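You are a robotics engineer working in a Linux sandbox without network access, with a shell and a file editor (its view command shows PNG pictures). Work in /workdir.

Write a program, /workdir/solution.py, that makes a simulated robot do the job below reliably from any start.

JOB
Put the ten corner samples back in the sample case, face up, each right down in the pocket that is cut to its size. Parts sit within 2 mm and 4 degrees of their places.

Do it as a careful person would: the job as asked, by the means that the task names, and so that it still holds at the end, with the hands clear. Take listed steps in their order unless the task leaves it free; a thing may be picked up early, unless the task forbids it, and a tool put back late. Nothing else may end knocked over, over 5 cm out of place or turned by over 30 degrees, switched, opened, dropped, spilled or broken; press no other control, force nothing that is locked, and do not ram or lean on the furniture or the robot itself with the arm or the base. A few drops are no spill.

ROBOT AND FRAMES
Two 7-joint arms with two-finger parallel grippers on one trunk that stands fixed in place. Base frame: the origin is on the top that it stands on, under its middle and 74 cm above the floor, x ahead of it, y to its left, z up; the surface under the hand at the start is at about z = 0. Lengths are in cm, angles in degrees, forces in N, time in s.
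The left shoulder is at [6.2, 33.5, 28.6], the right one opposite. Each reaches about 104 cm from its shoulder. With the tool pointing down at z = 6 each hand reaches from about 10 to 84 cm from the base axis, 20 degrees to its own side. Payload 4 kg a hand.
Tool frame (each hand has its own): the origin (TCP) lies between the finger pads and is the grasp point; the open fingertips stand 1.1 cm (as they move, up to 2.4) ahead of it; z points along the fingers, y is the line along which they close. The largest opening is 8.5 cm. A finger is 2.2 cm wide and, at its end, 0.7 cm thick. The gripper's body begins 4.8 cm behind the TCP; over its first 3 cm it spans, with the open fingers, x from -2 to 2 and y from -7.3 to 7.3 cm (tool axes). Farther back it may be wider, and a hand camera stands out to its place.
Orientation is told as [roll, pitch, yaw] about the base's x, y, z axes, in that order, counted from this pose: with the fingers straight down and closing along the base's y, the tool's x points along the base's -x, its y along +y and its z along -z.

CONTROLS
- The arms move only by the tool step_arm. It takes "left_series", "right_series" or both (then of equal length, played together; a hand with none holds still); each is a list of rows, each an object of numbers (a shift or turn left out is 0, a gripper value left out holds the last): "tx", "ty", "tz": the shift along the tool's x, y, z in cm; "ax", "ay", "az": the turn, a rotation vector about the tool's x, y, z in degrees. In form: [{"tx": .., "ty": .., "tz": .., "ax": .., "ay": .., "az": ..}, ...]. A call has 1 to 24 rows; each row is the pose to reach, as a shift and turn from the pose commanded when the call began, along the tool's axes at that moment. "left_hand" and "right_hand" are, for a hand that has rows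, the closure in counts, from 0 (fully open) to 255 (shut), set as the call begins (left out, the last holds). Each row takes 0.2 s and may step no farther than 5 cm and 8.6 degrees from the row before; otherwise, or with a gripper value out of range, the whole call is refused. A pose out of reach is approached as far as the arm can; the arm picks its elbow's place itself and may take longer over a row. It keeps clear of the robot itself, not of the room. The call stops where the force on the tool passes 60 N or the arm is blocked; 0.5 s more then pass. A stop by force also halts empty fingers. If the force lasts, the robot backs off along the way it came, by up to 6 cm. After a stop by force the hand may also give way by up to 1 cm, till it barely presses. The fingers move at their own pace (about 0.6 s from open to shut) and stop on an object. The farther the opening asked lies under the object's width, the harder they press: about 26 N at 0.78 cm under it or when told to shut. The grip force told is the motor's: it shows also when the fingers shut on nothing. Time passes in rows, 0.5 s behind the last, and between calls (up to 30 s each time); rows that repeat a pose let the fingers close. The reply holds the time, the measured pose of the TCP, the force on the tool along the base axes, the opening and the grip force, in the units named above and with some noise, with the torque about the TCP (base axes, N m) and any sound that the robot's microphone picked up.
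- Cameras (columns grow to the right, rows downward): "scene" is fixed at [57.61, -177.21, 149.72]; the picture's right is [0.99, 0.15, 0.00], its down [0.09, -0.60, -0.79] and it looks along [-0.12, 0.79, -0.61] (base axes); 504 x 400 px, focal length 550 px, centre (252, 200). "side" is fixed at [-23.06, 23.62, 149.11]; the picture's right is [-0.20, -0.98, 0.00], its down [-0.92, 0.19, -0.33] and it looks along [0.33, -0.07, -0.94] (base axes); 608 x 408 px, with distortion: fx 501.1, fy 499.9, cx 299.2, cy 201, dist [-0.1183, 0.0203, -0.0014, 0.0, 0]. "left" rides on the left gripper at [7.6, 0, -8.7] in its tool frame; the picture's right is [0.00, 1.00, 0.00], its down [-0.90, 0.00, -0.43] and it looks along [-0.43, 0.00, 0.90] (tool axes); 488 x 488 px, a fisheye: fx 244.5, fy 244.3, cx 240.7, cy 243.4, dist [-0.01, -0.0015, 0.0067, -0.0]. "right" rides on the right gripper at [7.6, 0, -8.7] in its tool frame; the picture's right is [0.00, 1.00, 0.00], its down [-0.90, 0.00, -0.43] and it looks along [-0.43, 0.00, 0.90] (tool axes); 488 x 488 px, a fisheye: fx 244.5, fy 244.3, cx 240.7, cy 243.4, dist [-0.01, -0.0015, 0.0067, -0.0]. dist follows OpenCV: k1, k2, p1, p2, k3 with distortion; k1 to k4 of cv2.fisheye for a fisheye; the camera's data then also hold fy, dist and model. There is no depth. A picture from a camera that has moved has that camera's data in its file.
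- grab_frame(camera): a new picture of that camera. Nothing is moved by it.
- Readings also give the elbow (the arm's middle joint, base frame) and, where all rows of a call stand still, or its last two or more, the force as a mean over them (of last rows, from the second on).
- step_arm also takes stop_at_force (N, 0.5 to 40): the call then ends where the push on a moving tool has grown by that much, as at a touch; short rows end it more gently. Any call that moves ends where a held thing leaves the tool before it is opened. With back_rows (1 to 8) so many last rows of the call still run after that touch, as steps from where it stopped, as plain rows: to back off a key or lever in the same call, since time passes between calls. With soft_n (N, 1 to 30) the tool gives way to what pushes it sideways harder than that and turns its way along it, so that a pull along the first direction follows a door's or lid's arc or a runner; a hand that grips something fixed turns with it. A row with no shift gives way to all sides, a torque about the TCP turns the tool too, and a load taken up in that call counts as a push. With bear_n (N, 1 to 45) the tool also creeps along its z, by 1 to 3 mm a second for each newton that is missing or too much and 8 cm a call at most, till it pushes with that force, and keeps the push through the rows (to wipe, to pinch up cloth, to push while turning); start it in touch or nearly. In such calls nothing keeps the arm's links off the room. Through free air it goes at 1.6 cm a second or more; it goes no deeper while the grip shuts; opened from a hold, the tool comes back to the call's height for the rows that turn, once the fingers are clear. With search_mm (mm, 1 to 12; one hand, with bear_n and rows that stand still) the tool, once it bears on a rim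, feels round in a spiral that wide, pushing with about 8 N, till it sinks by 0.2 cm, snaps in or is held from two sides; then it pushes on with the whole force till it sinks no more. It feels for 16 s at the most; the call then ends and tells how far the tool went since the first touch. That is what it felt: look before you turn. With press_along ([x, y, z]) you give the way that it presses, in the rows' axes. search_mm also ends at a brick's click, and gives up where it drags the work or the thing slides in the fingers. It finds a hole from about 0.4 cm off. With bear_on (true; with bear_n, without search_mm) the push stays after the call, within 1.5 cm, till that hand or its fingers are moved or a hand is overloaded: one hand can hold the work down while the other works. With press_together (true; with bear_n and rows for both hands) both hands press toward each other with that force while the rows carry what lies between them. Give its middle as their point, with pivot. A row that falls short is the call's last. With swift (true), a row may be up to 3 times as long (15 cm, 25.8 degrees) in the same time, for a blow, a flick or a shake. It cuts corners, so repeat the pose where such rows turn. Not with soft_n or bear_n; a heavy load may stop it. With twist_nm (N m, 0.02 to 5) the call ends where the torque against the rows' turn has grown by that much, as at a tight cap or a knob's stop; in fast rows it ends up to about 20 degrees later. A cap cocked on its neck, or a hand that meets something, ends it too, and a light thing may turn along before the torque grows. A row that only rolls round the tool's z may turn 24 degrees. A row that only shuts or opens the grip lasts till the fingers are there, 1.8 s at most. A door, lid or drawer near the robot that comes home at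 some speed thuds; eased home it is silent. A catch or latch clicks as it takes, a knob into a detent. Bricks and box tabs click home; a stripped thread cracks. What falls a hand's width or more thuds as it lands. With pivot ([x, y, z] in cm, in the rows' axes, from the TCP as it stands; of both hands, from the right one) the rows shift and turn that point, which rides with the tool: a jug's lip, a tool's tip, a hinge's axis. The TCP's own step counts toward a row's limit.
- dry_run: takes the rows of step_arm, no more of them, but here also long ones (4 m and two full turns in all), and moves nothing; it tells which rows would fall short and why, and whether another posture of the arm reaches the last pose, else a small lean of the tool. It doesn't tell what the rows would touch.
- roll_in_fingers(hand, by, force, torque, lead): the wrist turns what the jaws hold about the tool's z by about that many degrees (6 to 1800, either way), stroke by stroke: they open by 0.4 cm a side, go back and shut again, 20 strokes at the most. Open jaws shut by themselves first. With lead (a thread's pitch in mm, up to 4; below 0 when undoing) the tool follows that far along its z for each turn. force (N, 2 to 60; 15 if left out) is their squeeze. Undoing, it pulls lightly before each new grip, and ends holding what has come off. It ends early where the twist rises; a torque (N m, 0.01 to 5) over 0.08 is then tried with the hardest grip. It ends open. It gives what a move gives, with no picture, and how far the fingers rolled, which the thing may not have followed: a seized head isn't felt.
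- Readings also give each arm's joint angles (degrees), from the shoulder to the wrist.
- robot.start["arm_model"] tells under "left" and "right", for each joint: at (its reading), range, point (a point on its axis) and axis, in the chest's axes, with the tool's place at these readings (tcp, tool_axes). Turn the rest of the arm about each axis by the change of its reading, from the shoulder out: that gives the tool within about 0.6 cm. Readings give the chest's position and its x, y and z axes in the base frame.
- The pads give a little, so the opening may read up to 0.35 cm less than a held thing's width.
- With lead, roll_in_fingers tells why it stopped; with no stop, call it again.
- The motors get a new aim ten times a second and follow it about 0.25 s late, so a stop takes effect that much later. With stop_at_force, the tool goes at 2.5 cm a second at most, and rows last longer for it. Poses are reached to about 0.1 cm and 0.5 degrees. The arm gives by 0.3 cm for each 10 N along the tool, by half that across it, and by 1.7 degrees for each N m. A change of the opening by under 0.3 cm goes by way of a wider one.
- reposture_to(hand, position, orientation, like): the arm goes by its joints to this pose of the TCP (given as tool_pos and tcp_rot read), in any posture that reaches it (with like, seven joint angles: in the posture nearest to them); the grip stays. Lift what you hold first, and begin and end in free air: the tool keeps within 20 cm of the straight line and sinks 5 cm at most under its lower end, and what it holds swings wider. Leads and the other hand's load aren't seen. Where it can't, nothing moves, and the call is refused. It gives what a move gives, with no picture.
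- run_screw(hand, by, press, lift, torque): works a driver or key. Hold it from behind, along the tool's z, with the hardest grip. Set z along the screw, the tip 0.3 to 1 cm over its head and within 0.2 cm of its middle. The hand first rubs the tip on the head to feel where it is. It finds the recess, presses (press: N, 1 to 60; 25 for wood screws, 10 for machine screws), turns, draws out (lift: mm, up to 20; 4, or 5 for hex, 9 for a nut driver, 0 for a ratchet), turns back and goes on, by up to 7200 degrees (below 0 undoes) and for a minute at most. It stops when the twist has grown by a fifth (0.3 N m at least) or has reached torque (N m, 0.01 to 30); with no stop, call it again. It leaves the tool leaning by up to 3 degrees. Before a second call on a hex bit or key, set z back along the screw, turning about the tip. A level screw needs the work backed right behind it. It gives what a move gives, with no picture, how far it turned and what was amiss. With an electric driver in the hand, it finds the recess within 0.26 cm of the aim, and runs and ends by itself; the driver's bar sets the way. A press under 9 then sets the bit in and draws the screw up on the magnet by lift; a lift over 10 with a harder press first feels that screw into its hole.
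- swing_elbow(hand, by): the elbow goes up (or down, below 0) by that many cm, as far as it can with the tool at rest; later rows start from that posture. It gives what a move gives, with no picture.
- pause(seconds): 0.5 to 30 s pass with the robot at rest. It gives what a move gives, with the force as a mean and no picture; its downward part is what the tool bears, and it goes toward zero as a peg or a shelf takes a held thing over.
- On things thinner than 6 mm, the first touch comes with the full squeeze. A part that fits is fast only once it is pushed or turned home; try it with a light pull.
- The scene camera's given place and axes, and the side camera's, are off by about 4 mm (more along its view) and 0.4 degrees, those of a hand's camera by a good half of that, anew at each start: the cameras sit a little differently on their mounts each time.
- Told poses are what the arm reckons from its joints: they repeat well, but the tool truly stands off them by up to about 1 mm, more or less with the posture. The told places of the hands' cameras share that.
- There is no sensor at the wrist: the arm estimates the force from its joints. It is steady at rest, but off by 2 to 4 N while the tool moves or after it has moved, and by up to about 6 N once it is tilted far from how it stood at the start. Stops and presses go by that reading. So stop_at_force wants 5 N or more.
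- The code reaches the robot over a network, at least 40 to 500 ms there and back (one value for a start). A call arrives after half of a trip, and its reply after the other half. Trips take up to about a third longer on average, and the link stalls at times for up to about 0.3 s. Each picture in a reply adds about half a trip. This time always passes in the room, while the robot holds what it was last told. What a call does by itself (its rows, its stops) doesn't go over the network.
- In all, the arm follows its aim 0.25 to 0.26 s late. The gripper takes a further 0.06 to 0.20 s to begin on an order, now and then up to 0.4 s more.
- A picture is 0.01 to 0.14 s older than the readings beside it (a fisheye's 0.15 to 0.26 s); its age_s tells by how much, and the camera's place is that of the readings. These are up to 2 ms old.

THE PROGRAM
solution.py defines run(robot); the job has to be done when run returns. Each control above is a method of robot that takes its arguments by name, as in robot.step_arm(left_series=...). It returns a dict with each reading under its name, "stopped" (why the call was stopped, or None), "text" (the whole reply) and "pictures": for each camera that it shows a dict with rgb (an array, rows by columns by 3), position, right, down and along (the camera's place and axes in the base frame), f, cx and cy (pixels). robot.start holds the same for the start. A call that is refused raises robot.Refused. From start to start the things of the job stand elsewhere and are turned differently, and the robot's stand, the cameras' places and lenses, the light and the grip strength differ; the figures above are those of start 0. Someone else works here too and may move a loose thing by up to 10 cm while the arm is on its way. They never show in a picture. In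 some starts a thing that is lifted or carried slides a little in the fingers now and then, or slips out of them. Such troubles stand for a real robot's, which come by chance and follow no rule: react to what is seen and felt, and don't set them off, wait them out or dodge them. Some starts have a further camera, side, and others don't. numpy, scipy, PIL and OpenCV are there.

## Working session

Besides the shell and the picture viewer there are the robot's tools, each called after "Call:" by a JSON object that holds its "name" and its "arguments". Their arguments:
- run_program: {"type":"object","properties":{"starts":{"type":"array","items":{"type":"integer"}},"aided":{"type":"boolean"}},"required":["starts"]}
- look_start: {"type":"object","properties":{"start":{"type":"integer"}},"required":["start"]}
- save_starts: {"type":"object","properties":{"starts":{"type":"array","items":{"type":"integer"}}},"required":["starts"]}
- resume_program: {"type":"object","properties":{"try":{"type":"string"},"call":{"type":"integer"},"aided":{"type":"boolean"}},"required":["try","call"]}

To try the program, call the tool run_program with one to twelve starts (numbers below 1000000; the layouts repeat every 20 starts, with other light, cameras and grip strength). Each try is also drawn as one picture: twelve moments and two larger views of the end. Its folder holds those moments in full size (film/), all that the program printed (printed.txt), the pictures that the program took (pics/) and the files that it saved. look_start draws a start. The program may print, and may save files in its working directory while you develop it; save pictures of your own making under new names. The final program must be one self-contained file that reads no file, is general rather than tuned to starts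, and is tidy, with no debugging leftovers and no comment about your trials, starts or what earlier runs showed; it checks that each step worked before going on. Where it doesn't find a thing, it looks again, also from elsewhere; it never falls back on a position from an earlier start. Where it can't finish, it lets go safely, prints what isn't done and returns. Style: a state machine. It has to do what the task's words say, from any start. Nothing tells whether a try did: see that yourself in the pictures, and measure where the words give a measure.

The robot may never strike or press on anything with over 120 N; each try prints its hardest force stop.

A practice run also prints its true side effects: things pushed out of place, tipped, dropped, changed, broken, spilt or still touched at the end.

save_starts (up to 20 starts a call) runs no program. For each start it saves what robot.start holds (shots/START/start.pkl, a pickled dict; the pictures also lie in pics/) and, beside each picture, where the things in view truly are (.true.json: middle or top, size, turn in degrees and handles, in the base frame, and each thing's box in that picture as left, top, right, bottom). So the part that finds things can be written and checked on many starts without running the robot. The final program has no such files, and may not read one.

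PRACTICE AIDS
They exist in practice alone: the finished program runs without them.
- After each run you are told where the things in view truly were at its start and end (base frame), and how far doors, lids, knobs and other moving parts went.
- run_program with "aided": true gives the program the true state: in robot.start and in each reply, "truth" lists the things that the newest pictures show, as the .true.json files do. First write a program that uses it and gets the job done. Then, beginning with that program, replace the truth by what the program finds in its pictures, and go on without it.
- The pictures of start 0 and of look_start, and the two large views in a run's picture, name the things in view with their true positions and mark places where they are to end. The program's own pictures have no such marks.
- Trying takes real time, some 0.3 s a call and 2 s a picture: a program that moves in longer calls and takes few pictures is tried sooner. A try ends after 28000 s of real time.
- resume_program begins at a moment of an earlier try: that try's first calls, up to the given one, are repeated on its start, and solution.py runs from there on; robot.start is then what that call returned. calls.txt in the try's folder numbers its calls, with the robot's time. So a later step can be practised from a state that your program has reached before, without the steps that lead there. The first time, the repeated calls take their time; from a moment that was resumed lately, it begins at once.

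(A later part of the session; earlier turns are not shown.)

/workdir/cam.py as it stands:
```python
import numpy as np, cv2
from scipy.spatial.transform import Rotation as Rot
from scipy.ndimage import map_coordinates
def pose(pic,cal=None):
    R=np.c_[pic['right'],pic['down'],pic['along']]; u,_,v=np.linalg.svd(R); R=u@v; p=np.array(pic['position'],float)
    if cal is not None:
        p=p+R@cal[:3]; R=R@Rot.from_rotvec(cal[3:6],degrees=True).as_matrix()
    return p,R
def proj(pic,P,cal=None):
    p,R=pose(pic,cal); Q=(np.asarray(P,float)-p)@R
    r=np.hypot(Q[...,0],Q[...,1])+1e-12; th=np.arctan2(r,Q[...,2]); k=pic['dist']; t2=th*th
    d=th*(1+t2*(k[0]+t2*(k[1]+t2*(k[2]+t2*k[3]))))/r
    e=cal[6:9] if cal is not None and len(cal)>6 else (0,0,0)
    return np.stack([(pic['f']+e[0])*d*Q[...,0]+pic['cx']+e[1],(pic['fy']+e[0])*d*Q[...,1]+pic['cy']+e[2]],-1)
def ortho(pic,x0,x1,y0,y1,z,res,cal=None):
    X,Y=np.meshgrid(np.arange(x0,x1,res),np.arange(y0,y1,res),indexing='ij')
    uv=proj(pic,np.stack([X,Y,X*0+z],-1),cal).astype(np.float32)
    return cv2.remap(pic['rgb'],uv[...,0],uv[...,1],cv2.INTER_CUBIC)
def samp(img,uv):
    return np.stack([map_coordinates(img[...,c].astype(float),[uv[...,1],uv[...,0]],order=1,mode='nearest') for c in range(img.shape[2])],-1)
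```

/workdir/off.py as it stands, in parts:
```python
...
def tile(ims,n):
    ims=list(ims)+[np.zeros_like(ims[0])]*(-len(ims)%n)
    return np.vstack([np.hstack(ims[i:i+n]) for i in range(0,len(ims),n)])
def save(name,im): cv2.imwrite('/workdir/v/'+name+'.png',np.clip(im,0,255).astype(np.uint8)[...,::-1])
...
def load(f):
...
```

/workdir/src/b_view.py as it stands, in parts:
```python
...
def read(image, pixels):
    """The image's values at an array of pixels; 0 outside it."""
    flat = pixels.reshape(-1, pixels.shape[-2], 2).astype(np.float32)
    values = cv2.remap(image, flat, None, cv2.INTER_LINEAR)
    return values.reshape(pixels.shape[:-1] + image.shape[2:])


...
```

```bash
cd /workdir && cat src/c_part.py src/d_arm.py
```

```text
# ---------------------------------------------------------------------------- seeing the samples

Sighting = namedtuple("Sighting", "score pose")


def leaflet_solids(margin=0.0):
    """The leaflet, which leans back behind the board, in slices in the board's frame."""
    cuts = np.linspace(-21 - margin, 21 + margin, 8)
    return [np.array([(x, y, z) for x, z in ((17.3, 0), (24, 13.3), (30.7, 26.5), (36.6, 0)) for y in ends])
            for ends in zip(cuts, cuts[1:])]


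def paint(view, sample):
    """An image of how much each pixel looks like the sample's finish, from 0 to 1."""
    if sample not in view.paints:
        if sample.name == "silver":
            chance = grey_stripes(view)
        elif sample.name == "white":
            chance = np.maximum(0.8 * grey_stripes(view), likeness(view.tone, "white"))
        elif sample.name == "black":
            chance = likeness(without_gleams(view), "black")
        else:
            chance = likeness(view.tone, sample.name)
        view.paints[sample] = (chance * view.clear).astype(np.float32)
    return view.paints[sample]


def disc(radius):
    return cv2.getStructuringElement(cv2.MORPH_ELLIPSE, (2 * int(radius) + 1,) * 2)


def without_gleams(view):
    """The picture's tones with narrow highlights taken out."""
    tone = view.tone.copy()
    tone[..., 0] = cv2.morphologyEx(tone[..., 0], cv2.MORPH_OPEN, disc(view.picture["f"] / view.camera[2, 3]))
    return tone


def grey_stripes(view):
    """The reeded samples are as grey as the table, and are told from it by their stripes."""
    brightness = tone_of(view.rgb)[..., 0]
    ripple = abs(blur(brightness, 0.9) - blur(brightness, 1.8))
    grain = np.median(ripple[view.clear > 0])
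    striped = np.clip(2 * blur(np.clip((ripple - 2 * grain) / (2 * grain + 0.008), 0, 1), 1.5) - 0.2, 0, 1)
    striped = cv2.erode(cv2.dilate(striped, disc(1)), disc(3))
    grey = 1 / (1 + np.square((view.tone[..., 1:] - (-0.04, 0.11)) / 0.11).sum(-1) ** 2)
    return striped * grey * np.clip(4 * (blur(view.tone[..., 0], 1.5) + 1.0), 0, 1)


def spot_sample(view, sample, board, centre, half, apart, height=2.0):
    """The likeliest level poses of the sample near a place in this picture, the best first."""
    plan = Plan(view, centre, half + 8, 0.25, height)
    shown = view.clear * (1 - view.cover(board, leaflet_solids()))
    seen, chance = read(shown, plan.pixels), read(blur(paint(view, sample) * shown, 0.8), plan.pixels)
    poses = [level_pose((0, 0, height), yaw) @ make_pose(-sample.middle) for yaw in range(0, 360, 8)]
    scores = []
    for pose in poses:
        inside, near, far = (plan.stencil(apply(pose, at_height(sample.outline(margin), 0)), 9)
                             for margin in (0, 0.5, 1.3))
        ring = (far - near) / (far - near).sum()
        around = plan.match(chance + 0.3 * (1 - seen), ring)
        scores.append(plan.match(chance, inside / inside.sum()) - 1.3 * around)
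    scores = np.array(scores)
    scores[:, norm(plan.places - centre[:2], axis=-1) > half] = -1
    sightings = []
    for _ in range(4):
        turn, row, column = np.unravel_index(scores.argmax(), scores.shape)
        place = plan.places[row, column]
        sightings.append(Sighting(scores[turn, row, column], make_pose((*place, 0)) @ poses[turn]))
        scores[:, norm(plan.places - place, axis=-1) < apart] = -1
    return sightings


def outline_in(view, sample, pose):
    """Points on the outline of the sample's finish as the camera sees it, with the ways along and out."""
    section, face = sample.section(), np.array(sample.moulding) * (sample.width, 1)
    if sample.name == "silver":  # its sides mirror what is beside them
        section = face
    rows = []
    for axes in ([0, 1, 2], [1, 0, 2]):
        eye = (inv(pose) @ view.camera)[axes, 3]
        bearing = np.arctan2(section[:, 0] - eye[1], eye[2] - section[:, 1])
        leg = []
        for index, out in ((bearing.argmin(), -1), (bearing.argmax(), 1)):
            y, z = section[index]
            leg += [((x, y, z), (1, 0, 0), (0, out, 0)) for x in np.arange(y + 0.35, sample.length - 0.25, 0.4)]
        for y in np.linspace(0.25, sample.width - 0.25, 8):
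            before, z, after = np.interp(y + np.array([-0.25, 0, 0.25]), *face.T)
            leg.append(((sample.length, y, (before + 2 * z + after) / 4), (0, 0.5, after - before), (1, 0, 0)))
        rows.append(np.array(leg)[..., axes])
    points, along, outward = np.concatenate(rows).transpose(1, 0, 2)
    turn = pose[:3, :3].T
    return points, along @ turn, outward @ turn


def outline_scan(view, sample, pose, reach):
    """Across the expected outline: how much each offset looks like the sample's edge."""
    points, along, outward = outline_in(view, sample, pose)
    middles, normals, lines = view.scan(apply(pose, points), along, outward, reach + 4)
    probes = middles[:, None] + np.array([-3, 0, 3, 5])[:, None] * normals[:, None]
    shows = ((read(view.clear, probes).min(1) > 0.99)
             & (read(view.cover(pose, sample.legs()), probes)[:, -1] < 0.5))
    chance = read(paint(view, sample), lines[shows]).mean(2)
    rgb = read(view.rgb, lines[shows]).mean(2)
    change = gaussian_filter1d(rgb, 1.5, axis=1, order=1) / (gaussian_filter1d(rgb, 8, axis=1) + 15)
    shade = change.mean(-1, keepdims=True)
    sharpness = norm(shade + 2.5 * (change - shade), axis=-1)
    ending = -gaussian_filter1d(chance, 5, axis=1, order=1) * 12.5
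    merit = np.tanh(sharpness / 0.06) * (0.25 + np.clip(ending, 0, 1)) + 0.5 * ending
    return Edges(view, points[shows], middles[shows], normals[shows]), merit, sharpness


def search_pose(views, sample, belief, change, reach, rng):
    """Try many poses around the present one, and close in on the one whose outline fits best."""
    edges, merits, _ = zip(*(outline_scan(view, sample, belief.at(change), reach) for view in views))
    merit = np.concatenate(merits)
    slopes = np.array([misfit(edges, belief.at(change + 0.01 * axis)) for axis in np.eye(6)]) * 100
    spread = inv(np.eye(6) + slopes @ slopes.T / len(merit) * (2.5 / reach) ** 2)
    step = np.zeros(6)
    for smoothing in (0.6, 0.45, 0.3, 0.2, 0.15, 0.1, 0.1):
        table = gaussian_filter1d(merit, smoothing * reach, axis=1)
        trials = rng.multivariate_normal(step, spread, 1500)
        columns = np.rint(trials @ slopes / SCAN_STEP + merit.shape[1] // 2).astype(int)
        scores = table[np.arange(len(table)), columns.clip(0, merit.shape[1] - 1)].mean(1)
        best = trials[np.argsort(scores - 0.003 * np.square(change + trials).sum(1))[-75:]]
        step, spread = best.mean(0), 1.5 * np.cov(best.T)
    return change + step


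def fit_sample(views, sample, belief):
    """The sample's exact pose in these pictures, scored by the share of its outline that is seen."""
    rng = np.random.default_rng(0)
    change = np.zeros(6)
    for reach in (16, 7):
        change = search_pose(views, sample, belief, change, reach, rng)
    for reach, scale in ((3, 1.5), (2, 0.8)):
        edges, total = [], 0
        for view in views:
            expected, merit, sharpness = outline_scan(view, sample, belief.at(change), reach + 4)
            strength, offsets = peaks(sharpness, reach)
            found = (strength > 0.015) & (peaks(merit, reach + 2)[0] > 0.2)
            pixels = expected.pixels + offsets[:, None] * expected.normals
            edges.append(Edges(view, expected.points[found], pixels[found], expected.normals[found]))
            total += max(len(found), 40)
        change = belief.fit(edges, change, scale)
    pose = belief.at(change)
    return Sighting((abs(misfit(edges, pose)) < 1.2).sum() / total, pose)


def lying_near(sample, pose):
    return Belief(pose, (0.5, 0.5, 0.6, 7, 7, 5), pose @ make_pose(sample.middle))


def measure_sample(views, sample, board, near):
    """The best fit of the sample in these pictures, within a hand's span of a place."""
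    rough = [sighting for view in views for sighting in spot_sample(view, sample, board, near, 14, 1.0)]
    least = max(sighting.score for sighting in rough) - 0.25
    return max((fit_sample(views, sample, lying_near(sample, pose)) for score, pose in rough if score > least),
               key=lambda sighting: sighting.score)


# ---------------------------------------------------------------------------- arms

FINGERS_DOWN = np.diag([-1.0, 1.0, -1.0, 1.0])
FULL_OPENING = 8.5
WRIST = (0, 0, -31.0)       # in the tool's frame
WRIST_REACH = (25.2, 71.5)  # from the shoulder, within the elbow's range
MAX_ROWS = 24
ROW_SHIFT = 4.0
ROW_TURN = 7.5


class Setback(Exception):
    """A step did not work."""


def tool_pose(position, yaw):
    return level_pose(position, yaw) @ FINGERS_DOWN


def tool_yaw(pose):
    return yaw_of(pose @ FINGERS_DOWN)


def fingertip(opening):
    """How far the fingertips stand ahead of the TCP."""
    return np.interp(opening, (1.5, 3, 5, 7, FULL_OPENING), (2.4, 2.33, 2.05, 1.6, 1.1))


def gap(a, b):
    """Distance and angle between two poses."""
    between = inv(a) @ b
    return norm(between[:3, 3]), norm(turn_of(between))


def straight(start, goal, shift=ROW_SHIFT):
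    """The poses, a row apart, on the shortest way from start to goal."""
    distance, angle = gap(start, goal)
    count = int(max(1, np.ceil(distance / shift), np.ceil(angle / ROW_TURN)))
    between = inv(start) @ goal
    return [start @ make_pose(between[:3, 3] * part, turn_of(between) * part)
            for part in np.arange(1, count + 1) / count]


class Arm:
    """One arm with its gripper and its camera."""

    def __init__(self, robot, side):
        self.robot = robot
        self.side = side
        self.sign = 1 if side == "left" else -1
        self.reply = robot.start
        joints = np.array(robot.start["arm_model"][side]["point"])
        self.shoulder = robot.start["chest position"] + np.r_[joints[0, :2], joints[1, 2]]
        self.mount = np.eye(4)  # how the camera truly sits, seen from its told place

    def reading(self, name):
        return self.reply[f"{self.side}_{name}"]

    @property
    def pose(self):
        turn = Rotation.from_euler("xyz", self.reading("tcp_rot"), degrees=True)
        return make_pose(self.reading("tool_pos"), turn.as_rotvec(degrees=True)) @ FINGERS_DOWN

    @property
    def opening(self):
        return self.reading("gripper_width")

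    def look(self, board):
        picture = self.robot.grab_frame(camera=self.side)["pictures"][self.side]
        return View(picture, self, board)

    def bearing(self, position):
        dx, dy = (position - self.shoulder)[:2]
        return np.degrees(np.arctan2(dy, dx))

    def twist(self, pose):
        """About how far the last joint is turned: 0 with the camera away from the shoulder."""
        return wrap(tool_yaw(pose) - self.bearing(apply(pose, WRIST)) + 180)

    def twist_now(self):
        joints = self.reading("joint angles")
        rough = -self.sign * (joints[6] + joints[4] * np.cos(np.radians(joints[5])))
        return rough + wrap(self.twist(self.pose) - rough)

    def upright(self, position, twist):
        """The pose with the fingers straight down at this position and twist."""
        return tool_pose(position, twist + self.bearing(position) - 180)

    def reaches(self, pose):
        return WRIST_REACH[0] <= norm(apply(pose, WRIST) - self.shoulder) <= WRIST_REACH[1]

    def within_reach(self, pose):
        """The pose, shifted level toward or away from the shoulder as far as it must be."""
        wrist = apply(pose, WRIST) - self.shoulder
        near, far = np.sqrt(np.maximum(np.square(WRIST_REACH) - wrist[2] ** 2, 15.0 ** 2))
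        radius = norm(wrist[:2])
        shift = unit(wrist[:2]) * (np.clip(radius, near, far) - radius)
        return make_pose((*shift, 0)) @ pose

    def swing(self, start, goal, twist):
        """The poses from start, at this twist, to goal, turning the way that the wrist can."""
        ends = start, goal
        bearings = [self.bearing(apply(end, WRIST)) for end in ends]
        yaw = self.twist(goal) - twist + bearings[1] - bearings[0]
        leans = [turn_of(end @ inv(tool_pose((0, 0, 0), tool_yaw(end)))) for end in ends]
        shift, lean = goal[:3, 3] - start[:3, 3], leans[1] - leans[0]
        count = int(np.ceil(max(norm(shift) / ROW_SHIFT, (abs(yaw) + norm(lean)) / ROW_TURN, 1)))
        way = [make_pose(start[:3, 3] + shift * part, leans[0] + lean * part)
               @ tool_pose((0, 0, 0), tool_yaw(start) + yaw * part)
               for part in np.arange(1, count) / count]
        return [self.within_reach(pose) for pose in way] + [goal]

    def series(self, poses):
        steps = [inv(self.pose) @ pose for pose in poses]
        rows = [dict(zip(("tx", "ty", "tz", "ax", "ay", "az"),
                         np.r_[step[:3, 3], turn_of(step)].tolist())) for step in steps]
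        return {f"{self.side}_series": rows}

    def can_follow(self, poses):
        return "fall short" not in self.robot.dry_run(**self.series(poses))["text"]

    def step(self, poses, **options):
        """One call of step_arm. Tells whether it ran to its end."""
        self.reply = self.robot.step_arm(**self.series(poses), **options)
        return not self.reply["stopped"]

    def follow(self, way, shift=ROW_SHIFT, **options):
        """Go through these poses and come to rest. Tells whether nothing stopped the arm."""
        rows = []
        for start, goal in zip([self.pose] + way, way + way[-1:]):
            rows += straight(start, goal, shift)
        while rows:
            lead = straight(self.pose, rows[0])
            if len(lead) > 4:
                return False
            rows = lead + rows[1:]
            if not self.step(rows[:MAX_ROWS], **options):
                return False
            rows = rows[MAX_ROWS:]
        return True

    def is_at(self, goal, distance=1.0, angle=3.0):
        off = gap(self.pose, goal)
        return off[0] < distance and off[1] < angle

    def settle(self, goal, distance, angle):
        """Go straight to goal and correct till the readings agree with it."""
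        for _ in range(4):
            if self.is_at(goal, distance, angle) or not self.follow([goal]):
                break

    def set_fingers(self, opening):
        counts = np.interp(opening, (0, 1.8, 5.24, FULL_OPENING), (255, 200, 100, 0))
        self.step([self.pose], **{f"{self.side}_hand": int(round(counts))})
```

```bash
cd /workdir && cat collect.py off.py t3.py t4.py; ls runs; nproc; free -g
```

```text
import pickle
def View(p,a): return p
def run(robot):
    T={t['name'].replace(' corner sample',''):t for t in robot.start['truth']}
    cx,cy,_=T['sample case']['centre']
    A={s:Arm(robot,s) for s in('left','right')}; shots=[]
    def snap(a,tag):
        r=robot.grab_frame(camera=a.side)
        for t in r['truth']: T[t['name'].replace(' corner sample','')]=t
        shots.append(dict(tag=tag,side=a.side,pic=r['pictures'][a.side],truth=dict(T),pose=a.pose,width=a.opening))
    def go(a,g,tag=''):
        s=a.pose; way=[]
        def back(p): return make_pose((min(0,cx+9-p[0,3]),0,0))@p
        ok=a.follow([back(s)]+a.swing(back(s),back(g),a.twist_now()+wrap(a.twist(back(s))-a.twist(s)))+[g])
        print(a.side,tag,ok,np.round(gap(a.pose,g),2),g[:3,3].round(1),round(a.twist(g)),np.round(a.reading('joint angles')),a.reply['clock'],file=open('log.txt','a'))
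    park=lambda a:go(a,a.upright(np.array([32,a.sign*44,30.]),a.sign*-90),'park')
    park(A['left'])
    for a in (A['right'],A['left']):
        for dx,dy,z,yaw in ((0,3,13,90),(0,0,10,180),(0,-3,13,-90))[::-a.sign*-1]:
            go(a,tool_pose((cx+dx-(4 if yaw==180 else 0),cy+dy,z),yaw),'cal'); snap(a,'cal')
        for x,y in ((cx-14,cy+a.sign*24),(cx+9,cy+a.sign*36),(cx-12,cy+a.sign*44)):
            go(a,a.within_reach(a.upright(np.array([x,y,21.]),a.sign*-100)),'survey'); snap(a,'survey')
        for n in (['cherry','oak','blue','white','gilt'] if a.sign<0 else ['silver','black','green','walnut','red']):
            for k in(-1,1):
                c=np.array(T[n]['centre']); p=a.upright(np.r_[c[:2],10.],a.sign*-100)
                go(a,a.within_reach(p@make_pose((-4.5+2.5*k,4*k,0))),n); snap(a,n)
        park(a)
    pickle.dump(shots,open('shots.pkl','wb'))
import pickle,glob,os,sys,time
for f in sorted(glob.glob('/workdir/src/*.py')): exec(compile(open(f).read(),f,'exec'))
np.set_printoptions(precision=2,suppress=True,linewidth=160)
class FA:
    def __init__(s): s.mount=np.eye(4); s.tint=np.array([.06,-.14])
def mkview(s,arm):
    arm.pose=s['pose'];arm.opening=s['width'];return View(s['pic'],arm,level_pose((*s['truth']['cream work board']['centre'][:2],0),0))
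BY={s.name:s for s in SAMPLES}
def tile(ims,n):
    ims=list(ims)+[np.zeros_like(ims[0])]*(-len(ims)%n)
    return np.vstack([np.hstack(ims[i:i+n]) for i in range(0,len(ims),n)])
def save(name,im): cv2.imwrite('/workdir/v/'+name+'.png',np.clip(im,0,255).astype(np.uint8)[...,::-1])
def board_tint(V,case):
    P=apply(case,lattice(np.linspace(-15,15,16),[-21,-20,-19,19,20,21],[BOARD_TOP]));T=[]
    for v in V:
        px=v.project(P);T.append(tone_of(read(v.rgb,px))[read(v.clear,px)>.99,1:])
    return np.median(np.concatenate(T),0)
def load(f):
    S=pickle.load(open(f,'rb'));A={}
    c=f+'.cal'
    if os.path.exists(c):
        for side,(m,t) in pickle.load(open(c,'rb')).items(): A[side]=FA();A[side].mount=m;A[side].tint=t
        return S,A
    for side in('left','right'):
        a=A[side]=FA();V=[mkview(s,a) for s in S if s['tag']=='cal' and s['side']==side]
        case,sc=spot_case(V[0])
        for _ in range(2): case,a.mount=fit_mount(V,[fit_case(v,case,SAMPLES)[0] for v in V])
        a.tint=board_tint(V,case); print(f,side,case[:2,3],round(yaw_of(case),2),a.mount[:3,3],turn_of(a.mount),a.tint)
    pickle.dump({k:(a.mount,a.tint) for k,a in A.items()},open(c,'wb'))
    return S,A

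def tpose(s,n):
    t=s['truth'][n];L=t['size'][0]
    return level_pose(t['centre'],t['yaw'])@make_pose((-L/2,-L/2,-BY[n].height/2))
def perr(s,n,p):
    t=s['truth'][n];L=t['size'][0]
    return np.r_[apply(p,(L/2,L/2,BY[n].height/2))-t['centre'],wrap(np.degrees(np.arctan2(p[1,0],p[0,0]))-t['yaw']),tilt_of(p)-t['tilt']]
def crop(v,sm,p,k=2,half=80,E=None):
    c=v.project(apply(p,(sm.length/2.3,sm.length/2.3,1)));M=np.array([[k,0,k*(half-c[0])],[0,k,k*(half-c[1])]])
    im=cv2.warpAffine(v.rgb*(.6+.4*v.clear[...,None]),M,(int(2*half*k),)*2,flags=cv2.INTER_CUBIC)
    for q in v.project(apply(p,outline_in(v,sm,p)[0])): cv2.circle(im,tuple(np.round(M@[*q,1]).astype(int)),1,(0,255,255),-1)
    if E is not None:
        for q in E.pixels: cv2.circle(im,tuple(np.round(M@[*q,1]).astype(int)),0,(255,0,255),-1)
    return im
exec(open('off.py').read())
import collections
R=collections.defaultdict(list)
for f in sorted(glob.glob('runs/00[56]*/shots.pkl')):
    S,A=load(f);SS=[s for s in S if s['tag']=='survey'];V=[mkview(s,A[s['side']]) for s in SS]
    board=level_pose((*S[0]['truth']['cream work board']['centre'][:2],0),0)
    t=time.time()
    for sm in SAMPLES:
        good=[0];bad=[(0,None)]
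        for s,v in zip(SS,V):
            for g in spot_sample(v,sm,board,v.camera[:3,3],28):
                e=perr(s,sm.name,g.pose)
                if norm(e[:2])<2 and abs(e[3])<20: good.append(g.score)
                elif norm(e[:2])>9 : bad.append((g.score,min(s['truth'],key=lambda n:norm(apply(g.pose,sm.middle)-s['truth'][n]['centre']))[:6]+str(apply(g.pose,sm.middle)[:2].round())))
        R[sm.name].append((max(good),*max(bad,key=lambda b:b[0])))
print(time.time()-t)
for n,r in R.items(): print(n,np.array([x[0] for x in r]),'\n   ',np.array([x[1] for x in r]),max(r,key=lambda x:x[1])[2])
exec(open('off.py').read())
import collections
R=collections.defaultdict(list);ims=[]
for f in sorted(glob.glob('runs/00[56]*/shots.pkl')):
    S,A=load(f)
    board=level_pose((*S[0]['truth']['cream work board']['centre'][:2],0),0)
    t=time.time()
    for sm in [BY[n] for n in sys.argv[1:]] or SAMPLES:
        SS=[s for s in S if s['tag']==sm.name];V=[mkview(s,A[s['side']]) for s in SS]
        if norm(np.subtract(SS[0]['truth'][sm.name]['centre'],SS[1]['truth'][sm.name]['centre']))>.2: continue
        g=r=measure_sample(V,sm,board,np.array(SS[0]["truth"][sm.name]["centre"]))
        e=perr(SS[0],sm.name,r.pose);R[sm.name].append(np.r_[e,g.score,r.score])
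        if norm(e[:3])>.25 or abs(e[4])>2.5 or r.score<.6:
            print(f[5:16],sm.name,e,round(float(g.score),2),round(r.score,2),SS[0]['truth'][sm.name]['tilt']); ims+=[crop(v,sm,r.pose,1.2,95) for v in V]
print(time.time()-t)
for n,r in R.items(): r=np.array(r);print(n.ljust(7),r.mean(0),r.std(0),r[:,5:].min(0))
if ims: save('a',tile(ims[:24],8))
003_start0
004_start0
005_start1
005_start16
006_start20
006_start24
006_start28
006_start33
006_start39
006_start45
006_start53
006_start6
2
               total        used        free      shared  buff/cache   available
Mem:               3           0           3           0           0           3
Swap:              0           0           0
```

View /workdir/start0/pics/000_side.png

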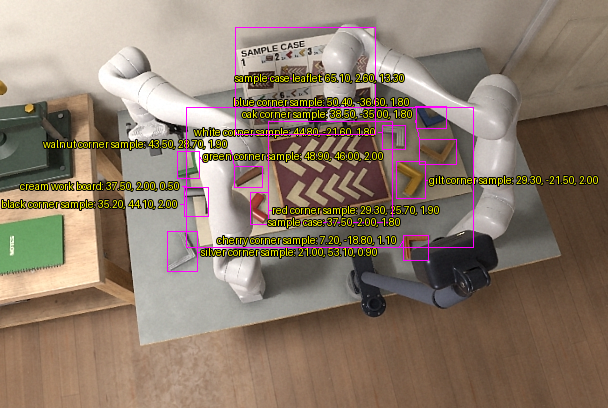

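View /workdir/start0/pics/000_scene.png

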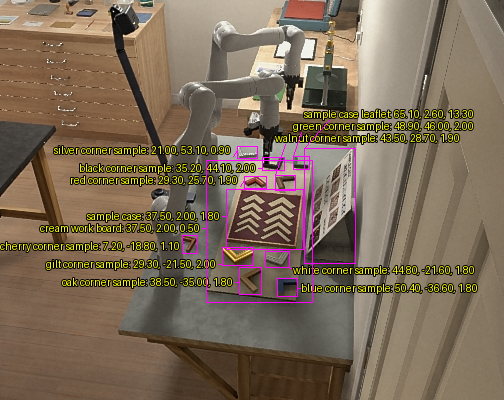

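```bash
cd /workdir && ls runs/004_start0 runs/004_start0/pics | head -80; cat t5.py | head -60; cat ends.py | head -40; python -c "
import pickle
S=pickle.load(open('runs/004_start0/shots.pkl','rb'))
print(len(S)); print([s['tag'] for s in S]); print(S[5].keys()); print(S[5]['truth'])
"
```

```text
runs/004_start0:
calls.txt
film
film.png
pics
printed.txt
shots.pkl
solution.py

runs/004_start0/pics:
000_left.json
000_left.png
000_right.json
000_right.png
000_scene.json
000_scene.png
000_side.json
000_side.png
005_right.json
005_right.png
008_right.json
008_right.png
012_right.json
012_right.png
019_right.json
019_right.png
026_left.json
026_left.png
030_left.json
030_left.png
032_left.json
032_left.png
037_right.json
037_right.png
042_left.json
042_left.png
044_left.json
044_left.png
047_left.json
047_left.png
050_left.json
050_left.png
055_right.json
055_right.png
059_right.json
059_right.png
061_right.json
061_right.png
068_left.json
068_left.png
074_right.json
074_right.png
076_right.json
076_right.png
078_right.json
078_right.png
082_right.json
082_right.png
087_right.json
087_right.png
090_right.json
090_right.png
092_right.json
092_right.png
099_left.json
099_left.png
104_right.json
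104_right.png
107_right.json
107_right.png
109_right.json
109_right.png
112_right.json
112_right.png
117_left.json
117_left.png
120_left.json
120_left.png
122_left.json
122_left.png
exec(open('off.py').read())
ims=[]
for f,n in (('005_start1','silver'),('006_start20','silver'),('006_start28','silver'),('006_start53','silver'),('006_start6','silver'),('006_start33','silver'),('006_start20','black'),('006_start39','black')):
    S,A=load(f'runs/{f}/shots.pkl')
    for s in S:
        if s['tag']==n:
            v=mkview(s,A[s['side']]);p=paint(v,BY[n]);v.rgb=np.dstack([p*255]*3);ims.append(crop(v,BY[n],tpose(s,n),1.4))
save('b',tile(ims,8))
from cam import *
import pickle
WID=dict(red=2.8,white=2.45,blue=2.1,green=1.75,cherry=1.4,gilt=3,walnut=2.65,black=2.3,oak=1.95,silver=1.6)
S=pickle.load(open('runs/004_start0/shots.pkl','rb'))+pickle.load(open('runs/003_start0/shots.pkl','rb'))
D={s['tag']:s for s in S}
U,V=np.meshgrid(np.arange(-.6,3.6,.014),np.arange(2.8,-.6,-.014))
def rect(pic,P):
    uv=proj(pic,P).astype(np.float32);o=cv2.remap(pic['rgb'],uv[...,0],uv[...,1],cv2.INTER_CUBIC)[...,::-1]
    return (255*(o/255.)**.75).astype(np.uint8)
rows=[]
for n,w in WID.items():
    c=[]
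    for s in S:
        for t in s['truth']:
            if t['name'].startswith(n) and t['tilt']==0 and t['centre'][2]<2.2 and s['tag'] not in (n+'_grip',):
                L=t['size'][0];Q=Rot.from_euler('z',t['yaw'],degrees=True).as_matrix();o=np.array([*t['centre'][:2],t['foot_top_z'][0]])-Q@[L/2,L/2,0]
                for k in (0,1):
                    m=o+Q[:,k]*L+Q[:,1-k]*w/2+[0,0,1.5];d=s['pic']['position']-m;r=np.linalg.norm(d);uv=proj(s['pic'],m)
                    if uv[1]<265 and np.hypot(*(uv-244))<225: c.append((d@Q[:,k]/r/r,len(c),s['pic'],o+Q[:,k]*L,Q[:,1-k]))
    c.sort(reverse=True)
    ims=[rect(p,o+U[...,None]*e+V[...,None]*[0,0,1]) for _,_,p,o,e in c[:2]]
    if n in('white','walnut','black','green','cherry'):
        s=D[n+'_end'];p,R=s['other'];L=7.2 if n in('white','green','cherry') else 8.8
        sg=-1 if n=='green' else 1
        ims[0]=rect(s['pic'],p+np.stack([w+1.9-U,U*0+sg*(L-w/2),3-V],-1)@R.T)
    for im in ims:
        for u in np.arange(0,3.1,.5):
            for v in np.arange(0,2.6,.5): cv2.circle(im,(int((u+.6)/.014),int((2.8-v)/.014)),1,(255,255,0),-1)
    cv2.putText(ims[0],n,(5,15),0,.5,(0,255,255))
    rows.append(np.vstack(ims))
cv2.imwrite('v/a.png',np.vstack([np.hstack(rows[:5]),np.hstack(rows[5:])]))
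85
['grip80', 'grip120', 'grip160', 'grip255', 'red_look', 'red_pre', 'red_grip', 'red_end', 'red_hover', 'red_low', 'red_down', 'red_done', 'gilt_look', 'gilt_pre', 'gilt_grip', 'gilt_end', 'gilt_hover', 'gilt_low', 'gilt_down', 'gilt_done', 'white_look', 'white_pre', 'white_grip', 'white_end', 'white_hover', 'white_low', 'white_down', 'white_done', 'walnut_look', 'walnut_pre', 'walnut_grip', 'walnut_end', 'walnut_hover', 'walnut_low', 'walnut_down', 'walnut_done', 'blue_look', 'blue_pre', 'blue_grip', 'blue_end', 'blue_hover', 'blue_low', 'blue_down', 'blue_done', 'black_look', 'black_pre', 'black_grip', 'black_end', 'black_hover', 'black_low', 'black_down', 'black_done', 'green_look', 'green_pre', 'green_grip', 'green_end', 'green_hover', 'green_low', 'green_down', 'green_done', 'oak_look', 'oak_pre', 'oak_grip', 'oak_end', 'oak_hover', 'oak_low', 'oak_down', 'oak_done', 'silver_look', 'silver_pre', 'silver_grip', 'silver_end', 'silver_hover', 'silver_low', 'silver_down', 'silver_done', 'cherry_look', 'cherry_pre', 'cherry_grip', 'cherry_end', 'cherry_hover', 'cherry_low', 'cherry_down', 'cherry_done', 'final']
dict_keys(['tag', 'side', 'pic', 'truth', 'cmd', 'meas', 'other', 'width'])
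[{'name': 'gilt corner sample', 'centre': [29.3, -21.5, 2.0], 'size': [8.8, 8.8, 2.1], 'yaw': 45.0, 'tilt': 0, 'foot_top_z': [0.9, 3.0]}, {'name': 'walnut corner sample', 'centre': [43.5, 28.7, 1.9], 'size': [8.8, 8.8, 2.0], 'yaw': -71.0, 'tilt': 0, 'foot_top_z': [0.9, 2.9]}, {'name': 'black corner sample', 'centre': [35.2, 44.1, 2.0], 'size': [8.8, 8.8, 2.1], 'yaw': 82.0, 'tilt': 0, 'foot_top_z': [0.9, 3.0]}, {'name': 'oak corner sample', 'centre': [38.5, -35.0, 1.8], 'size': [8.8, 8.8, 1.7], 'yaw': -45.0, 'tilt': 0, 'foot_top_z': [0.9, 2.6]}, {'name': 'silver corner sample', 'centre': [21.0, 53.1, 0.9], 'size': [8.8, 8.8, 1.8], 'yaw': 19.0, 'tilt': 0, 'foot_top_z': [0.0, 1.8]}, {'name': 'red corner sample', 'centre': [29.3, 25.7, 1.9], 'size': [7.2, 7.2, 2.0], 'yaw': -135.0, 'tilt': 0, 'foot_top_z': [0.9, 2.9]}, {'name': 'white corner sample', 'centre': [44.8, -21.6, 1.8], 'size': [7.2, 7.2, 1.8], 'yaw': 73.0, 'tilt': 0, 'foot_top_z': [0.9, 2.7]}, {'name': 'blue corner sample', 'centre': [50.4, -36.6, 1.8], 'size': [7.2, 7.2, 1.7], 'yaw': -79.0, 'tilt': 0, 'foot_top_z': [0.9, 2.6]}, {'name': 'green corner sample', 'centre': [48.9, 46.0, 2.0], 'size': [7.2, 7.2, 2.1], 'yaw': 3.0, 'tilt': 0, 'foot_top_z': [0.9, 3.0]}, {'name': 'cherry corner sample', 'centre': [7.2, -18.8, 1.1], 'size': [7.2, 7.2, 2.1], 'yaw': 170.0, 'tilt': 0, 'foot_top_z': [0.0, 2.1]}, {'name': 'sample case', 'centre': [37.5, 2.0, 1.8], 'size': [34.4, 28.4, 1.7], 'yaw': -90.0, 'tilt': 0, 'foot_top_z': [0.9, 2.6]}, {'name': 'cream work board', 'centre': [37.5, 2.0, 0.5], 'size': [88.0, 33.0, 0.9], 'yaw': -90.0, 'tilt': 0, 'foot_top_z': [0.0, 0.9]}, {'name': 'sample case leaflet', 'centre': [65.1, 2.6, 13.3], 'size': [42.0, 19.3, 26.5], 'yaw': -91.0, 'tilt': 0, 'foot_top_z': [0.0, 26.5]}]
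```

```bash
cd /workdir && cat runs/004_start0/solution.py | tail -70; cat runs/004_start0/printed.txt | head -60
```

```text
        s.p,s.R=ch[-1]
    return s.last
def travel(s,p,R,hand=None):
    p=np.array(p,float)
    j7=s.last[s.side+'_joint angles'][6]*(1 if s.side=='right' else -1)
    y0=yaw_of(s.R);y1=yaw_of(R)
    t0=j7+wrap(y0-azim(s.side,s.p)+180-j7); t1=wrap(y1-azim(s.side,p)+180)
    dy=t1-t0+wrap(azim(s.side,p)-azim(s.side,s.p))
    l0=Rot.from_matrix(s.R@rpy(0,0,y0).T).as_rotvec(degrees=True);l1=Rot.from_matrix(R@rpy(0,0,y1).T).as_rotvec(degrees=True)
    n=int(max(1,np.ceil(np.linalg.norm(p-s.p)/4),np.ceil(np.hypot(dy,np.linalg.norm(l1-l0))/7.5)))
    return follow(s,[(s.p+(p-s.p)*f,Rot.from_rotvec(l0+(l1-l0)*f,degrees=True).as_matrix()@rpy(0,0,y0+dy*f)) for f in np.arange(1,n+1)/n],hand)
import time,os
WID=dict(red=2.8,white=2.45,blue=2.1,green=1.75,cherry=1.4,gilt=3,walnut=2.65,black=2.3,oak=1.95,silver=1.6)
def extra(r): return [l for l in r['text'].split('\n') if not l.startswith(('left_','right_','chest','clock'))]
def run(robot):
    L=Arm(robot,'left'); Rr=Arm(robot,'right'); shots=[]
    def say(a,tag):
        print(tag,a.p.round(2),*[a.last[a.side+k] for k in('_tool_pos','_tcp_rot','_wrist_force','_gripper_width','_grip_force')],np.round(a.last[a.side+'_joint angles']),a.last['clock'])
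    def snap(a,tag,b=None):
        r=robot.grab_frame(camera=a.side)
        shots.append(dict(tag=tag,side=a.side,pic=r['pictures'][a.side],truth=r.get('truth'),cmd=(a.p,a.R),meas=a.meas(),other=b.meas() if b else None,width=a.last[a.side+'_gripper_width']))
        pickle.dump(shots,open('shots.pkl','wb'))
    T={t['name'].split()[0]:t for t in robot.start['truth']}
    r=robot.dry_run(right_series=[dict(tz=10),dict(tz=10,az=-170),dict(tz=30,tx=28,ty=-22)]); print(r)
    r=robot.dry_run(right_series=[dict(tz=10),dict(tz=10,az=270)]); print(r['text'])
    for c in (40,80,100,120,140,160,180,200,220,240,255,0):
        r=Rr.move(Rr.p,hand=c,hold=0); print(c,r['right_gripper_width'],r['right_grip_force'],r['clock'])
        if c in(80,120,160,255): snap(Rr,'grip%d'%c)
    apex={}
    for names,x,y in ((['red','white','blue','green','cherry'],-6.79,15.22),(['gilt','walnut','black','oak','silver'],5.61,15.22)):
        for n in names:
            apex[n]=np.array([37.5+x,2+y]); y-=(WID[n]+1.5)*2**.5
    park={'left':[34,52,25],'right':[34,-52,25]}
    for n in ['red','gilt','white','walnut','blue','black','green','oak','silver','cherry']:
        t=T[n]; a,b=(L,Rr) if (t['centre'][1]>0 or n=='cherry') else (Rr,L)
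        sg=1 if a is L else -1
        travel(b,park[b.side],rpy(0,0,90*sg))
        Ln=t['size'][0]; w=WID[n]; Q=Rot.from_euler('z',t['yaw'],degrees=True).as_matrix()
        o=np.array([*t['centre'][:2],t['foot_top_z'][0]])-Q@[Ln/2,Ln/2,0]
        g=np.array([w+1.9,w/2,2.35+0.65]); G=rpy(0,0,0)
        if n in('green','silver'): g=g[[1,0,2]]; G=rpy(0,0,-90)
        p=o+Q@g
        travel(a,p+[0,0,8],Q@G,hand=0); snap(a,n+'_look')
        a.move(p+[0,0,3],hand=int(255*(1-(w+2.5)/8.5)))
        a.move(p,stop_at_force=10); snap(a,n+'_pre')
        a.move(p,hand=255,hold=0); say(a,n+' grip'); snap(a,n+'_grip')
        a.move(p+[0,0,15]); say(a,n+' lift')
        # show the free leg's end to the other hand
        e=(G.T@([0,1,0] if g[0]>g[1] else [1,0,0])); tip=G.T@((np.array([w/2,Ln,1]) if g[0]>g[1] else np.array([Ln,w/2,1]))-g)
        Rh=rpy(0,0,0) if e[1]*sg<0 else rpy(0,0,180)
        Rh=Rot.from_euler('x',-45*sg,degrees=True).as_matrix()@Rh
        travel(a,[35,7*sg,20],Rh); say(a,'show')
        ph,Rm=a.meas(); cpos=ph+Rm@(tip+14*e)
        Rv=rpy(0,-19.5,90*sg)
        travel(b,cpos-Rv@[7.6,0,-8.7],Rv,hand=0); snap(b,n+'_end',a)
        travel(b,park[b.side],rpy(0,0,90*sg))
        Q2=Rot.from_euler('z',-135,degrees=True).as_matrix()
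        p=np.r_[apex[n],1.8]+Q2@g
        travel(a,p+[0,0,10],Q2@G)
        a.move(p+[0,0,3]); say(a,n+' hover'); snap(a,n+'_hover')
        a.move(p+[0,0,1.]); say(a,n+' low'); snap(a,n+'_low')
        r=a.move(p+[0,0,-.3],step=.15,stop_at_force=6); say(a,n+' down'); print(extra(r))
        if a.meas()[0][2]>p[2]+.15:
            r=robot.step_arm(**{a.side+'_series':[{}]*3},bear_n=8,search_mm=3); a.last=r; a.sync(); say(a,n+' search'); print(extra(r),[k for k in r if not k.startswith(('left','right'))])
        snap(a,n+'_down')
        a.move(a.p,hand=int(255*(1-(w+.6)/8.5)),hold=0); say(a,n+' open')
        r=a.move(a.p+[0,0,4]); snap(a,n+'_done'); print([x for x in r['truth'] if x['name'].startswith(n)])
        a.move(a.p+[0,0,10])
    travel(L,park['left'],rpy(0,0,-90))
    travel(Rr,[37.5,2,14],rpy(0,0,-90),hand=0); snap(Rr,'final')
{'stopped': None, 'text': 'right hand would fall short: row 2, 3 (row 2: joint 6, 7 at its end (1 is at the shoulder); short by 0.1 cm and 68.0 degrees; no clear posture reaches the last pose from here; it does with the tool turned by [-30.0, 0.0, 0.0] degrees about the base axes)', 'right hand would fall short': 'row 2, 3 (row 2: joint 6, 7 at its end (1 is at the shoulder); short by 0.1 cm and 68.0 degrees; no clear posture reaches the last pose from here; it does with the tool turned by [-30.0, 0.0, 0.0] degrees about the base axes)', 'truth': [{'name': 'gilt corner sample', 'centre': [29.3, -21.5, 2.0], 'size': [8.8, 8.8, 2.1], 'yaw': 45.0, 'tilt': 0, 'foot_top_z': [0.9, 3.0]}, {'name': 'walnut corner sample', 'centre': [43.5, 28.7, 1.9], 'size': [8.8, 8.8, 2.0], 'yaw': -71.0, 'tilt': 0, 'foot_top_z': [0.9, 2.9]}, {'name': 'black corner sample', 'centre': [35.2, 44.1, 2.0], 'size': [8.8, 8.8, 2.1], 'yaw': 82.0, 'tilt': 0, 'foot_top_z':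 [0.9, 3.0]}, {'name': 'oak corner sample', 'centre': [38.5, -35.0, 1.8], 'size': [8.8, 8.8, 1.7], 'yaw': -45.0, 'tilt': 0, 'foot_top_z': [0.9, 2.6]}, {'name': 'silver corner sample', 'centre': [21.0, 53.1, 0.9], 'size': [8.8, 8.8, 1.8], 'yaw': 19.0, 'tilt': 0, 'foot_top_z': [0.0, 1.8]}, {'name': 'red corner sample', 'centre': [29.3, 25.7, 1.9], 'size': [7.2, 7.2, 2.0], 'yaw': -135.0, 'tilt': 0, 'foot_top_z': [0.9, 2.9]}, {'name': 'white corner sample', 'centre': [44.8, -21.6, 1.8], 'size': [7.2, 7.2, 1.8], 'yaw': 73.0, 'tilt': 0, 'foot_top_z': [0.9, 2.7]}, {'name': 'blue corner sample', 'centre': [50.4, -36.6, 1.8], 'size': [7.2, 7.2, 1.7], 'yaw': -79.0, 'tilt': 0, 'foot_top_z': [0.9, 2.6]}, {'name': 'green corner sample', 'centre': [48.9, 46.0, 2.0], 'size': [7.2, 7.2, 2.1], 'yaw': 3.0, 'tilt': 0, 'foot_top_z': [0.9, 3.0]}, {'name': 'cherry corner sample', 'centre': [7.2, -18.8, 1.1], 'size': [7.2, 7.2, 2.1], 'yaw': 170.0, 'tilt': 0, 'foot_top_z': [0.0, 2.1]}, {'name': 'sample case', 'centre': [37.5, 2.0, 1.8], 'size': [34.4, 28.4, 1.7], 'yaw': -90.0, 'tilt': 0, 'foot_top_z': [0.9, 2.6]}, {'name': 'cream work board', 'centre': [37.5, 2.0, 0.5], 'size': [88.0, 33.0, 0.9], 'yaw': -90.0, 'tilt': 0, 'foot_top_z': [0.0, 0.9]}, {'name': 'sample case leaflet', 'centre': [65.1, 2.6, 13.3], 'size': [42.0, 19.3, 26.5], 'yaw': -91.0, 'tilt': 0, 'foot_top_z': [0.0, 26.5]}], 'pictures': {}}
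every row is in reach
40 7.24 0.0 1.1
80 5.85 0.0 2.3
100 5.24 0.2 3.5
120 4.52 0.1 4.6
140 3.84 0.1 5.8
160 3.2 0.0 6.7
180 2.52 0.0 8.0
200 1.8 0.1 8.9
220 1.21 0.0 9.9
240 0.41 0.0 10.9
255 0.0 20.5 11.9
0 8.52 0.1 13.4
red grip [26.97 26.48  3.9 ] [27.14, 26.39, 5.24] [-0.1, 0.0, -135.0] [0.7, 0.2, 7.2] 0.0 16.1 [ -32.   63.  -86.  145.   76.   66. -154.] 35.0
STOP stopped in row 3 (left hand): the held thing left the tool; the commanded pose is now the measured one
red lift [27.17 26.45  8.11] [27.17, 26.45, 8.11] [0.1, 0.2, -135.0] [0.7, -0.1, 0.2] 0.0 20.6 [ -35.   59.  -93.  143.   69.   67. -149.] 36.1
show [35.  7. 20.] [34.98, 7.0, 19.98] [45.1, -0.1, -179.9] [-2.3, 1.0, 0.3] 0.0 20.9 [ -37.   84. -114.  129.   75.   59.  -97.] 38.8
red hover [28.38 12.91  7.8 ] [28.25, 12.86, 7.76] [0.0, -0.3, -135.1] [1.5, -0.7, 0.6] 0.0 21.0 [  -8.   56.  -81.  130.   67.   63. -159.] 50.0
red low [28.38 12.91  5.8 ] [28.26, 12.89, 5.77] [0.0, -0.3, -135.2] [-0.1, -0.1, 2.7] 0.0 20.7 [  -6.   58.  -78.  131.   71.   61. -161.] 51.1
red down [28.38 12.91  4.5 ] [28.33, 12.88, 4.48] [0.0, -0.3, -135.1] [0.7, 0.6, 0.1] 0.0 20.8 [  -5.   60.  -76.  132.   74.   60. -163.] 53.9
["left joints allow a turn about the tool's z of: [350.0, -160.0]"]
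red open [28.38 12.91  4.5 ] [28.34, 12.86, 4.63] [0.0, -0.2, -135.2] [0.8, 0.1, 2.9] 3.52 0.1 [  -5.   60.  -76.  132.   74.   60. -163.] 55.2
[{'name': 'red corner sample', 'centre': [29.4, 25.7, 1.9], 'size': [7.2, 7.2, 2.0], 'yaw': -135.0, 'tilt': 0, 'foot_top_z': [0.9, 2.9]}]
STOP stopped in row 2 (right hand): the force on the tool changed by as much as was asked; the commanded pose now lies on the row's line, as far along as the tool got
gilt grip [ 31.7 -23.2   3.9] [31.72, -23.14, 3.89] [0.1, 0.1, 45.4] [-0.9, 0.6, 0.2] 0.0 21.0 [  40.   30.   25.  138.  -43.   18. -111.] 68.0
gilt lift [ 31.7 -23.2  18.9] [31.76, -23.25, 18.86] [0.1, 0.0, 45.4] [-0.8, 0.3, 0.4] 0.0 21.2 [  68.    6.   53.  127.   -7.   49. -146.] 69.8
show [35. -7. 20.] [35.07, -6.97, 19.97] [45.0, -0.2, -0.1] [-2.1, 0.0, 1.8] 0.0 20.8 [-42.  39. -72. 129. -16.  19. 175.] 80.4
gilt hover [40.71 12.69  7.8 ] [40.76, 12.72, 7.79] [0.0, 0.0, -134.9] [0.1, 0.6, 0.5] 0.0 21.0 [ 59.  48.  11.  76. -10.  56.  -0.] 93.5
gilt low [40.71 12.69  5.8 ] [40.8, 12.72, 5.81] [0.0, 0.1, -134.9] [0.2, 0.7, 1.2] 0.0 20.8 [ 58.  50.  11.  77. -10.  54.  -0.] 94.6
gilt down [40.71 12.69  4.5 ] [40.8, 12.72, 4.51] [0.0, 0.1, -134.9] [-0.2, 0.0, 0.3] 0.0 20.7 [ 58.  51.  11.  78. -10.  52.  -0.] 97.3
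["right joints allow a turn about the tool's z of: [210.0, -220.0]"]
gilt open [40.71 12.69  4.5 ] [40.83, 12.75, 4.71] [0.0, 0.1, -134.9] [-0.8, 0.7, 3.9] 3.55 0.0 [ 58.  51.  11.  77. -10.  52.  -0.] 98.7
[{'name': 'gilt corner sample', 'centre': [29.2, -26.8, 2.0], 'size': [8.8, 8.8, 2.1], 'yaw': 45.0, 'tilt': 0, 'foot_top_z': [0.9, 3.0]}]
white grip [ 47.29 -21.58   3.9 ] [47.32, -21.59, 3.87] [-0.1, -0.2, 72.9] [-0.2, 0.7, 0.9] 2.45 25.7 [ 44.  45.  43. 111. -45.  43. -81.] 112.3
white lift [ 47.29 -21.58  18.9 ] [47.34, -21.6, 18.86] [-0.1, -0.2, 72.9] [-0.8, 1.1, -1.3] 2.45 25.7 [ 52.  31.  56. 102. -28.  63. -94.] 114.0
show [35. -7. 20.] [35.07, -7.02, 19.93] [45.2, -0.1, 0.1] [-1.9, -0.2, 1.0] 2.45 25.4 [-42.  39. -71. 129. -17.  20. 176.] 123.6
white hover [28.5  7.2  7.8] [28.54, 7.23, 7.76] [0.0, 0.0, -134.9] [1.0, -0.1, 0.6] 2.45 25.5 [ 72.  37.  17. 102. -16.  43.  -2.] 136.7
white low [28.5  7.2  5.8] [28.59, 7.16, 5.75] [0.0, 0.0, -134.9] [0.5, 0.6, 0.4] 2.45 25.8 [ 71.  40.  16. 103. -16.  40.  -1.] 137.8
STOP stopped in row 9 (right hand): the force on the tool changed by as much as was asked; the commanded pose now lies on the row's line, as far along as the tool got
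white down [28.54  7.13  4.88] [28.54, 7.13, 4.88] [-0.1, 0.2, -134.9] [-0.5, 0.0, 1.0] 2.45 25.6 [ 71.  40.  16. 104. -17.  38.  -1.] 140.4
["right joints allow a turn about the tool's z of: [210.0, -250.0]", "stopped in row 9 (right hand): the force on the tool changed by as much as was asked; the commanded pose now lies on the row's line, as far along as the tool got"]
white open [28.54  7.13  4.88] [28.56, 7.19, 4.93] [0.0, 0.2, -134.9] [-0.3, 0.1, 0.5] 3.04 0.1 [ 71.  40.  16. 103. -17.  38.  -1.] 141.8
[{'name': 'white corner sample', 'centre': [30.8, 6.0, 2.8], 'size': [7.2, 7.2, 1.8], 'yaw': -135.0, 'tilt': 0, 'foot_top_z': [1.9, 3.7]}]
walnut grip [40.64 27.56  3.9 ] [40.32, 27.45, 3.79] [-0.6, 0.2, -71.2] [-0.7, 0.3, 3.3] 2.64 26.0 [ -15.   38.  -33.  123.   42.   30. -159.] 155.9
walnut lift [40.64 27.56 18.9 ] [40.43, 27.45, 18.77] [-0.5, 0.2, -71.2] [1.6, -0.1, -1.1] 2.64 25.7 [ -30.   22.  -50.  113.   21.   55. -140.] 157.6
show [35.  7. 20.] [34.73, 6.9, 19.91] [45.1, -0.3, 179.7] [-0.2, 0.8, 0.7] 2.64 25.4 [-44.  55. -88. 129.  42.  24. -64.] 161.7
walnut hover [40.83  6.7   7.8 ] [40.39, 6.6, 7.64] [-0.1, -0.3, -135.2] [1.2, -0.2, -0.6] 2.64 25.5 [   9.   43.  -44.  106.   40.   48. -118.] 172.9
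walnut low [40.83  6.7   5.8 ] [40.47, 6.59, 5.64] [-0.1, -0.3, -135.2] [3.0, 0.1, 0.1] 2.64 25.8 [  10.   45.  -42.  107.   42.   45. -119.] 174.1
STOP stopped in row 6 (left hand): the force on the tool changed by as much as was asked; the commanded pose now lies on the row's line, as far along as the tool got
walnut down [40.47  6.53  5.29] [40.47, 6.53, 5.29] [-0.1, -0.2, -135.2] [1.6, -0.4, 1.4] 2.64 25.6 [  10.   46.  -42.  107.   43.   45. -120.] 176.1
["left joints allow a turn about the tool's z of: [320.0, -150.0]", "stopped in row 6 (left hand): the force on the tool changed by as much as was asked; the commanded pose now lies on the row's line, as far along as the tool got"]
walnut search [40.75  6.8   4.78] [40.75, 6.8, 4.78] [0.3, -0.1, -133.8] [-1.5, 2.4, 2.3] 2.69 26.0 [  11.   45.  -39.  107.   42.   43. -120.] 190.1
["left joints allow a turn about the tool's z of: [320.0, -150.0]", 'the left tool went since the first touch: [0.28, 0.27, -0.46]', 'stopped in row 3 (left hand): it sank and bears again, or is held from two sides; the commanded pose is now the measured one'] ['stopped', 'text', 'clock', 'the left tool went since the first touch', 'chest position', 'chest axes', 'stopped in row 3 (left hand)', 'truth', 'pictures']
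walnut open [40.75  6.8   4.78] [40.87, 6.72, 4.81] [1.0, 0.0, -133.8] [0.7, 1.0, -1.2] 3.25 0.1 [  11.   45.  -39.  108.   42.   42. -121.] 191.4
[{'name': 'walnut corner sample', 'centre': [42.9, 4.7, 2.9], 'size': [8.8, 8.8, 2.0], 'yaw': -135.0, 'tilt': 0, 'foot_top_z': [1.9, 3.9]}]
blue grip [ 47.97 -37.48   3.9 ] [47.91, -37.31, 4.15] [0.2, 0.0, -79.1] [0.1, 0.5, 0.4] 2.07 25.7 [  1.  38.  10. 111. -11.  32. 117.] 208.6
STOP stopped in row 5 (right hand): the held thing left the tool; the commanded pose is now the measured one
blue lift [ 47.9  -37.3   19.19] [47.9, -37.3, 19.19] [0.2, -0.1, -79.1] [-0.2, 0.4, 1.1] 0.0 18.8 [  4.  22.  13. 102.  -6.  56. 113.] 210.7
show [35. -7. 20.] [34.97, -6.99, 20.07] [45.2, -0.3, 0.0] [-0.7, 0.5, 2.5] 0.0 19.0 [-42.  39. -72. 130. -16.  19. 175.] 214.5
```

```bash
cd /workdir && cat > t6.py <<'EOF'
exec(open('off.py').read())
S=pickle.load(open('runs/004_start0/shots.pkl','rb'));D={s['tag']:s for s in S}
ims=[D[n+'_hover']['pic']['rgb'] for n in ('red','gilt','white','black','silver','cherry')]
save('a',tile(ims,3))
EOF
python t6.py
```

```text
(no output)
```

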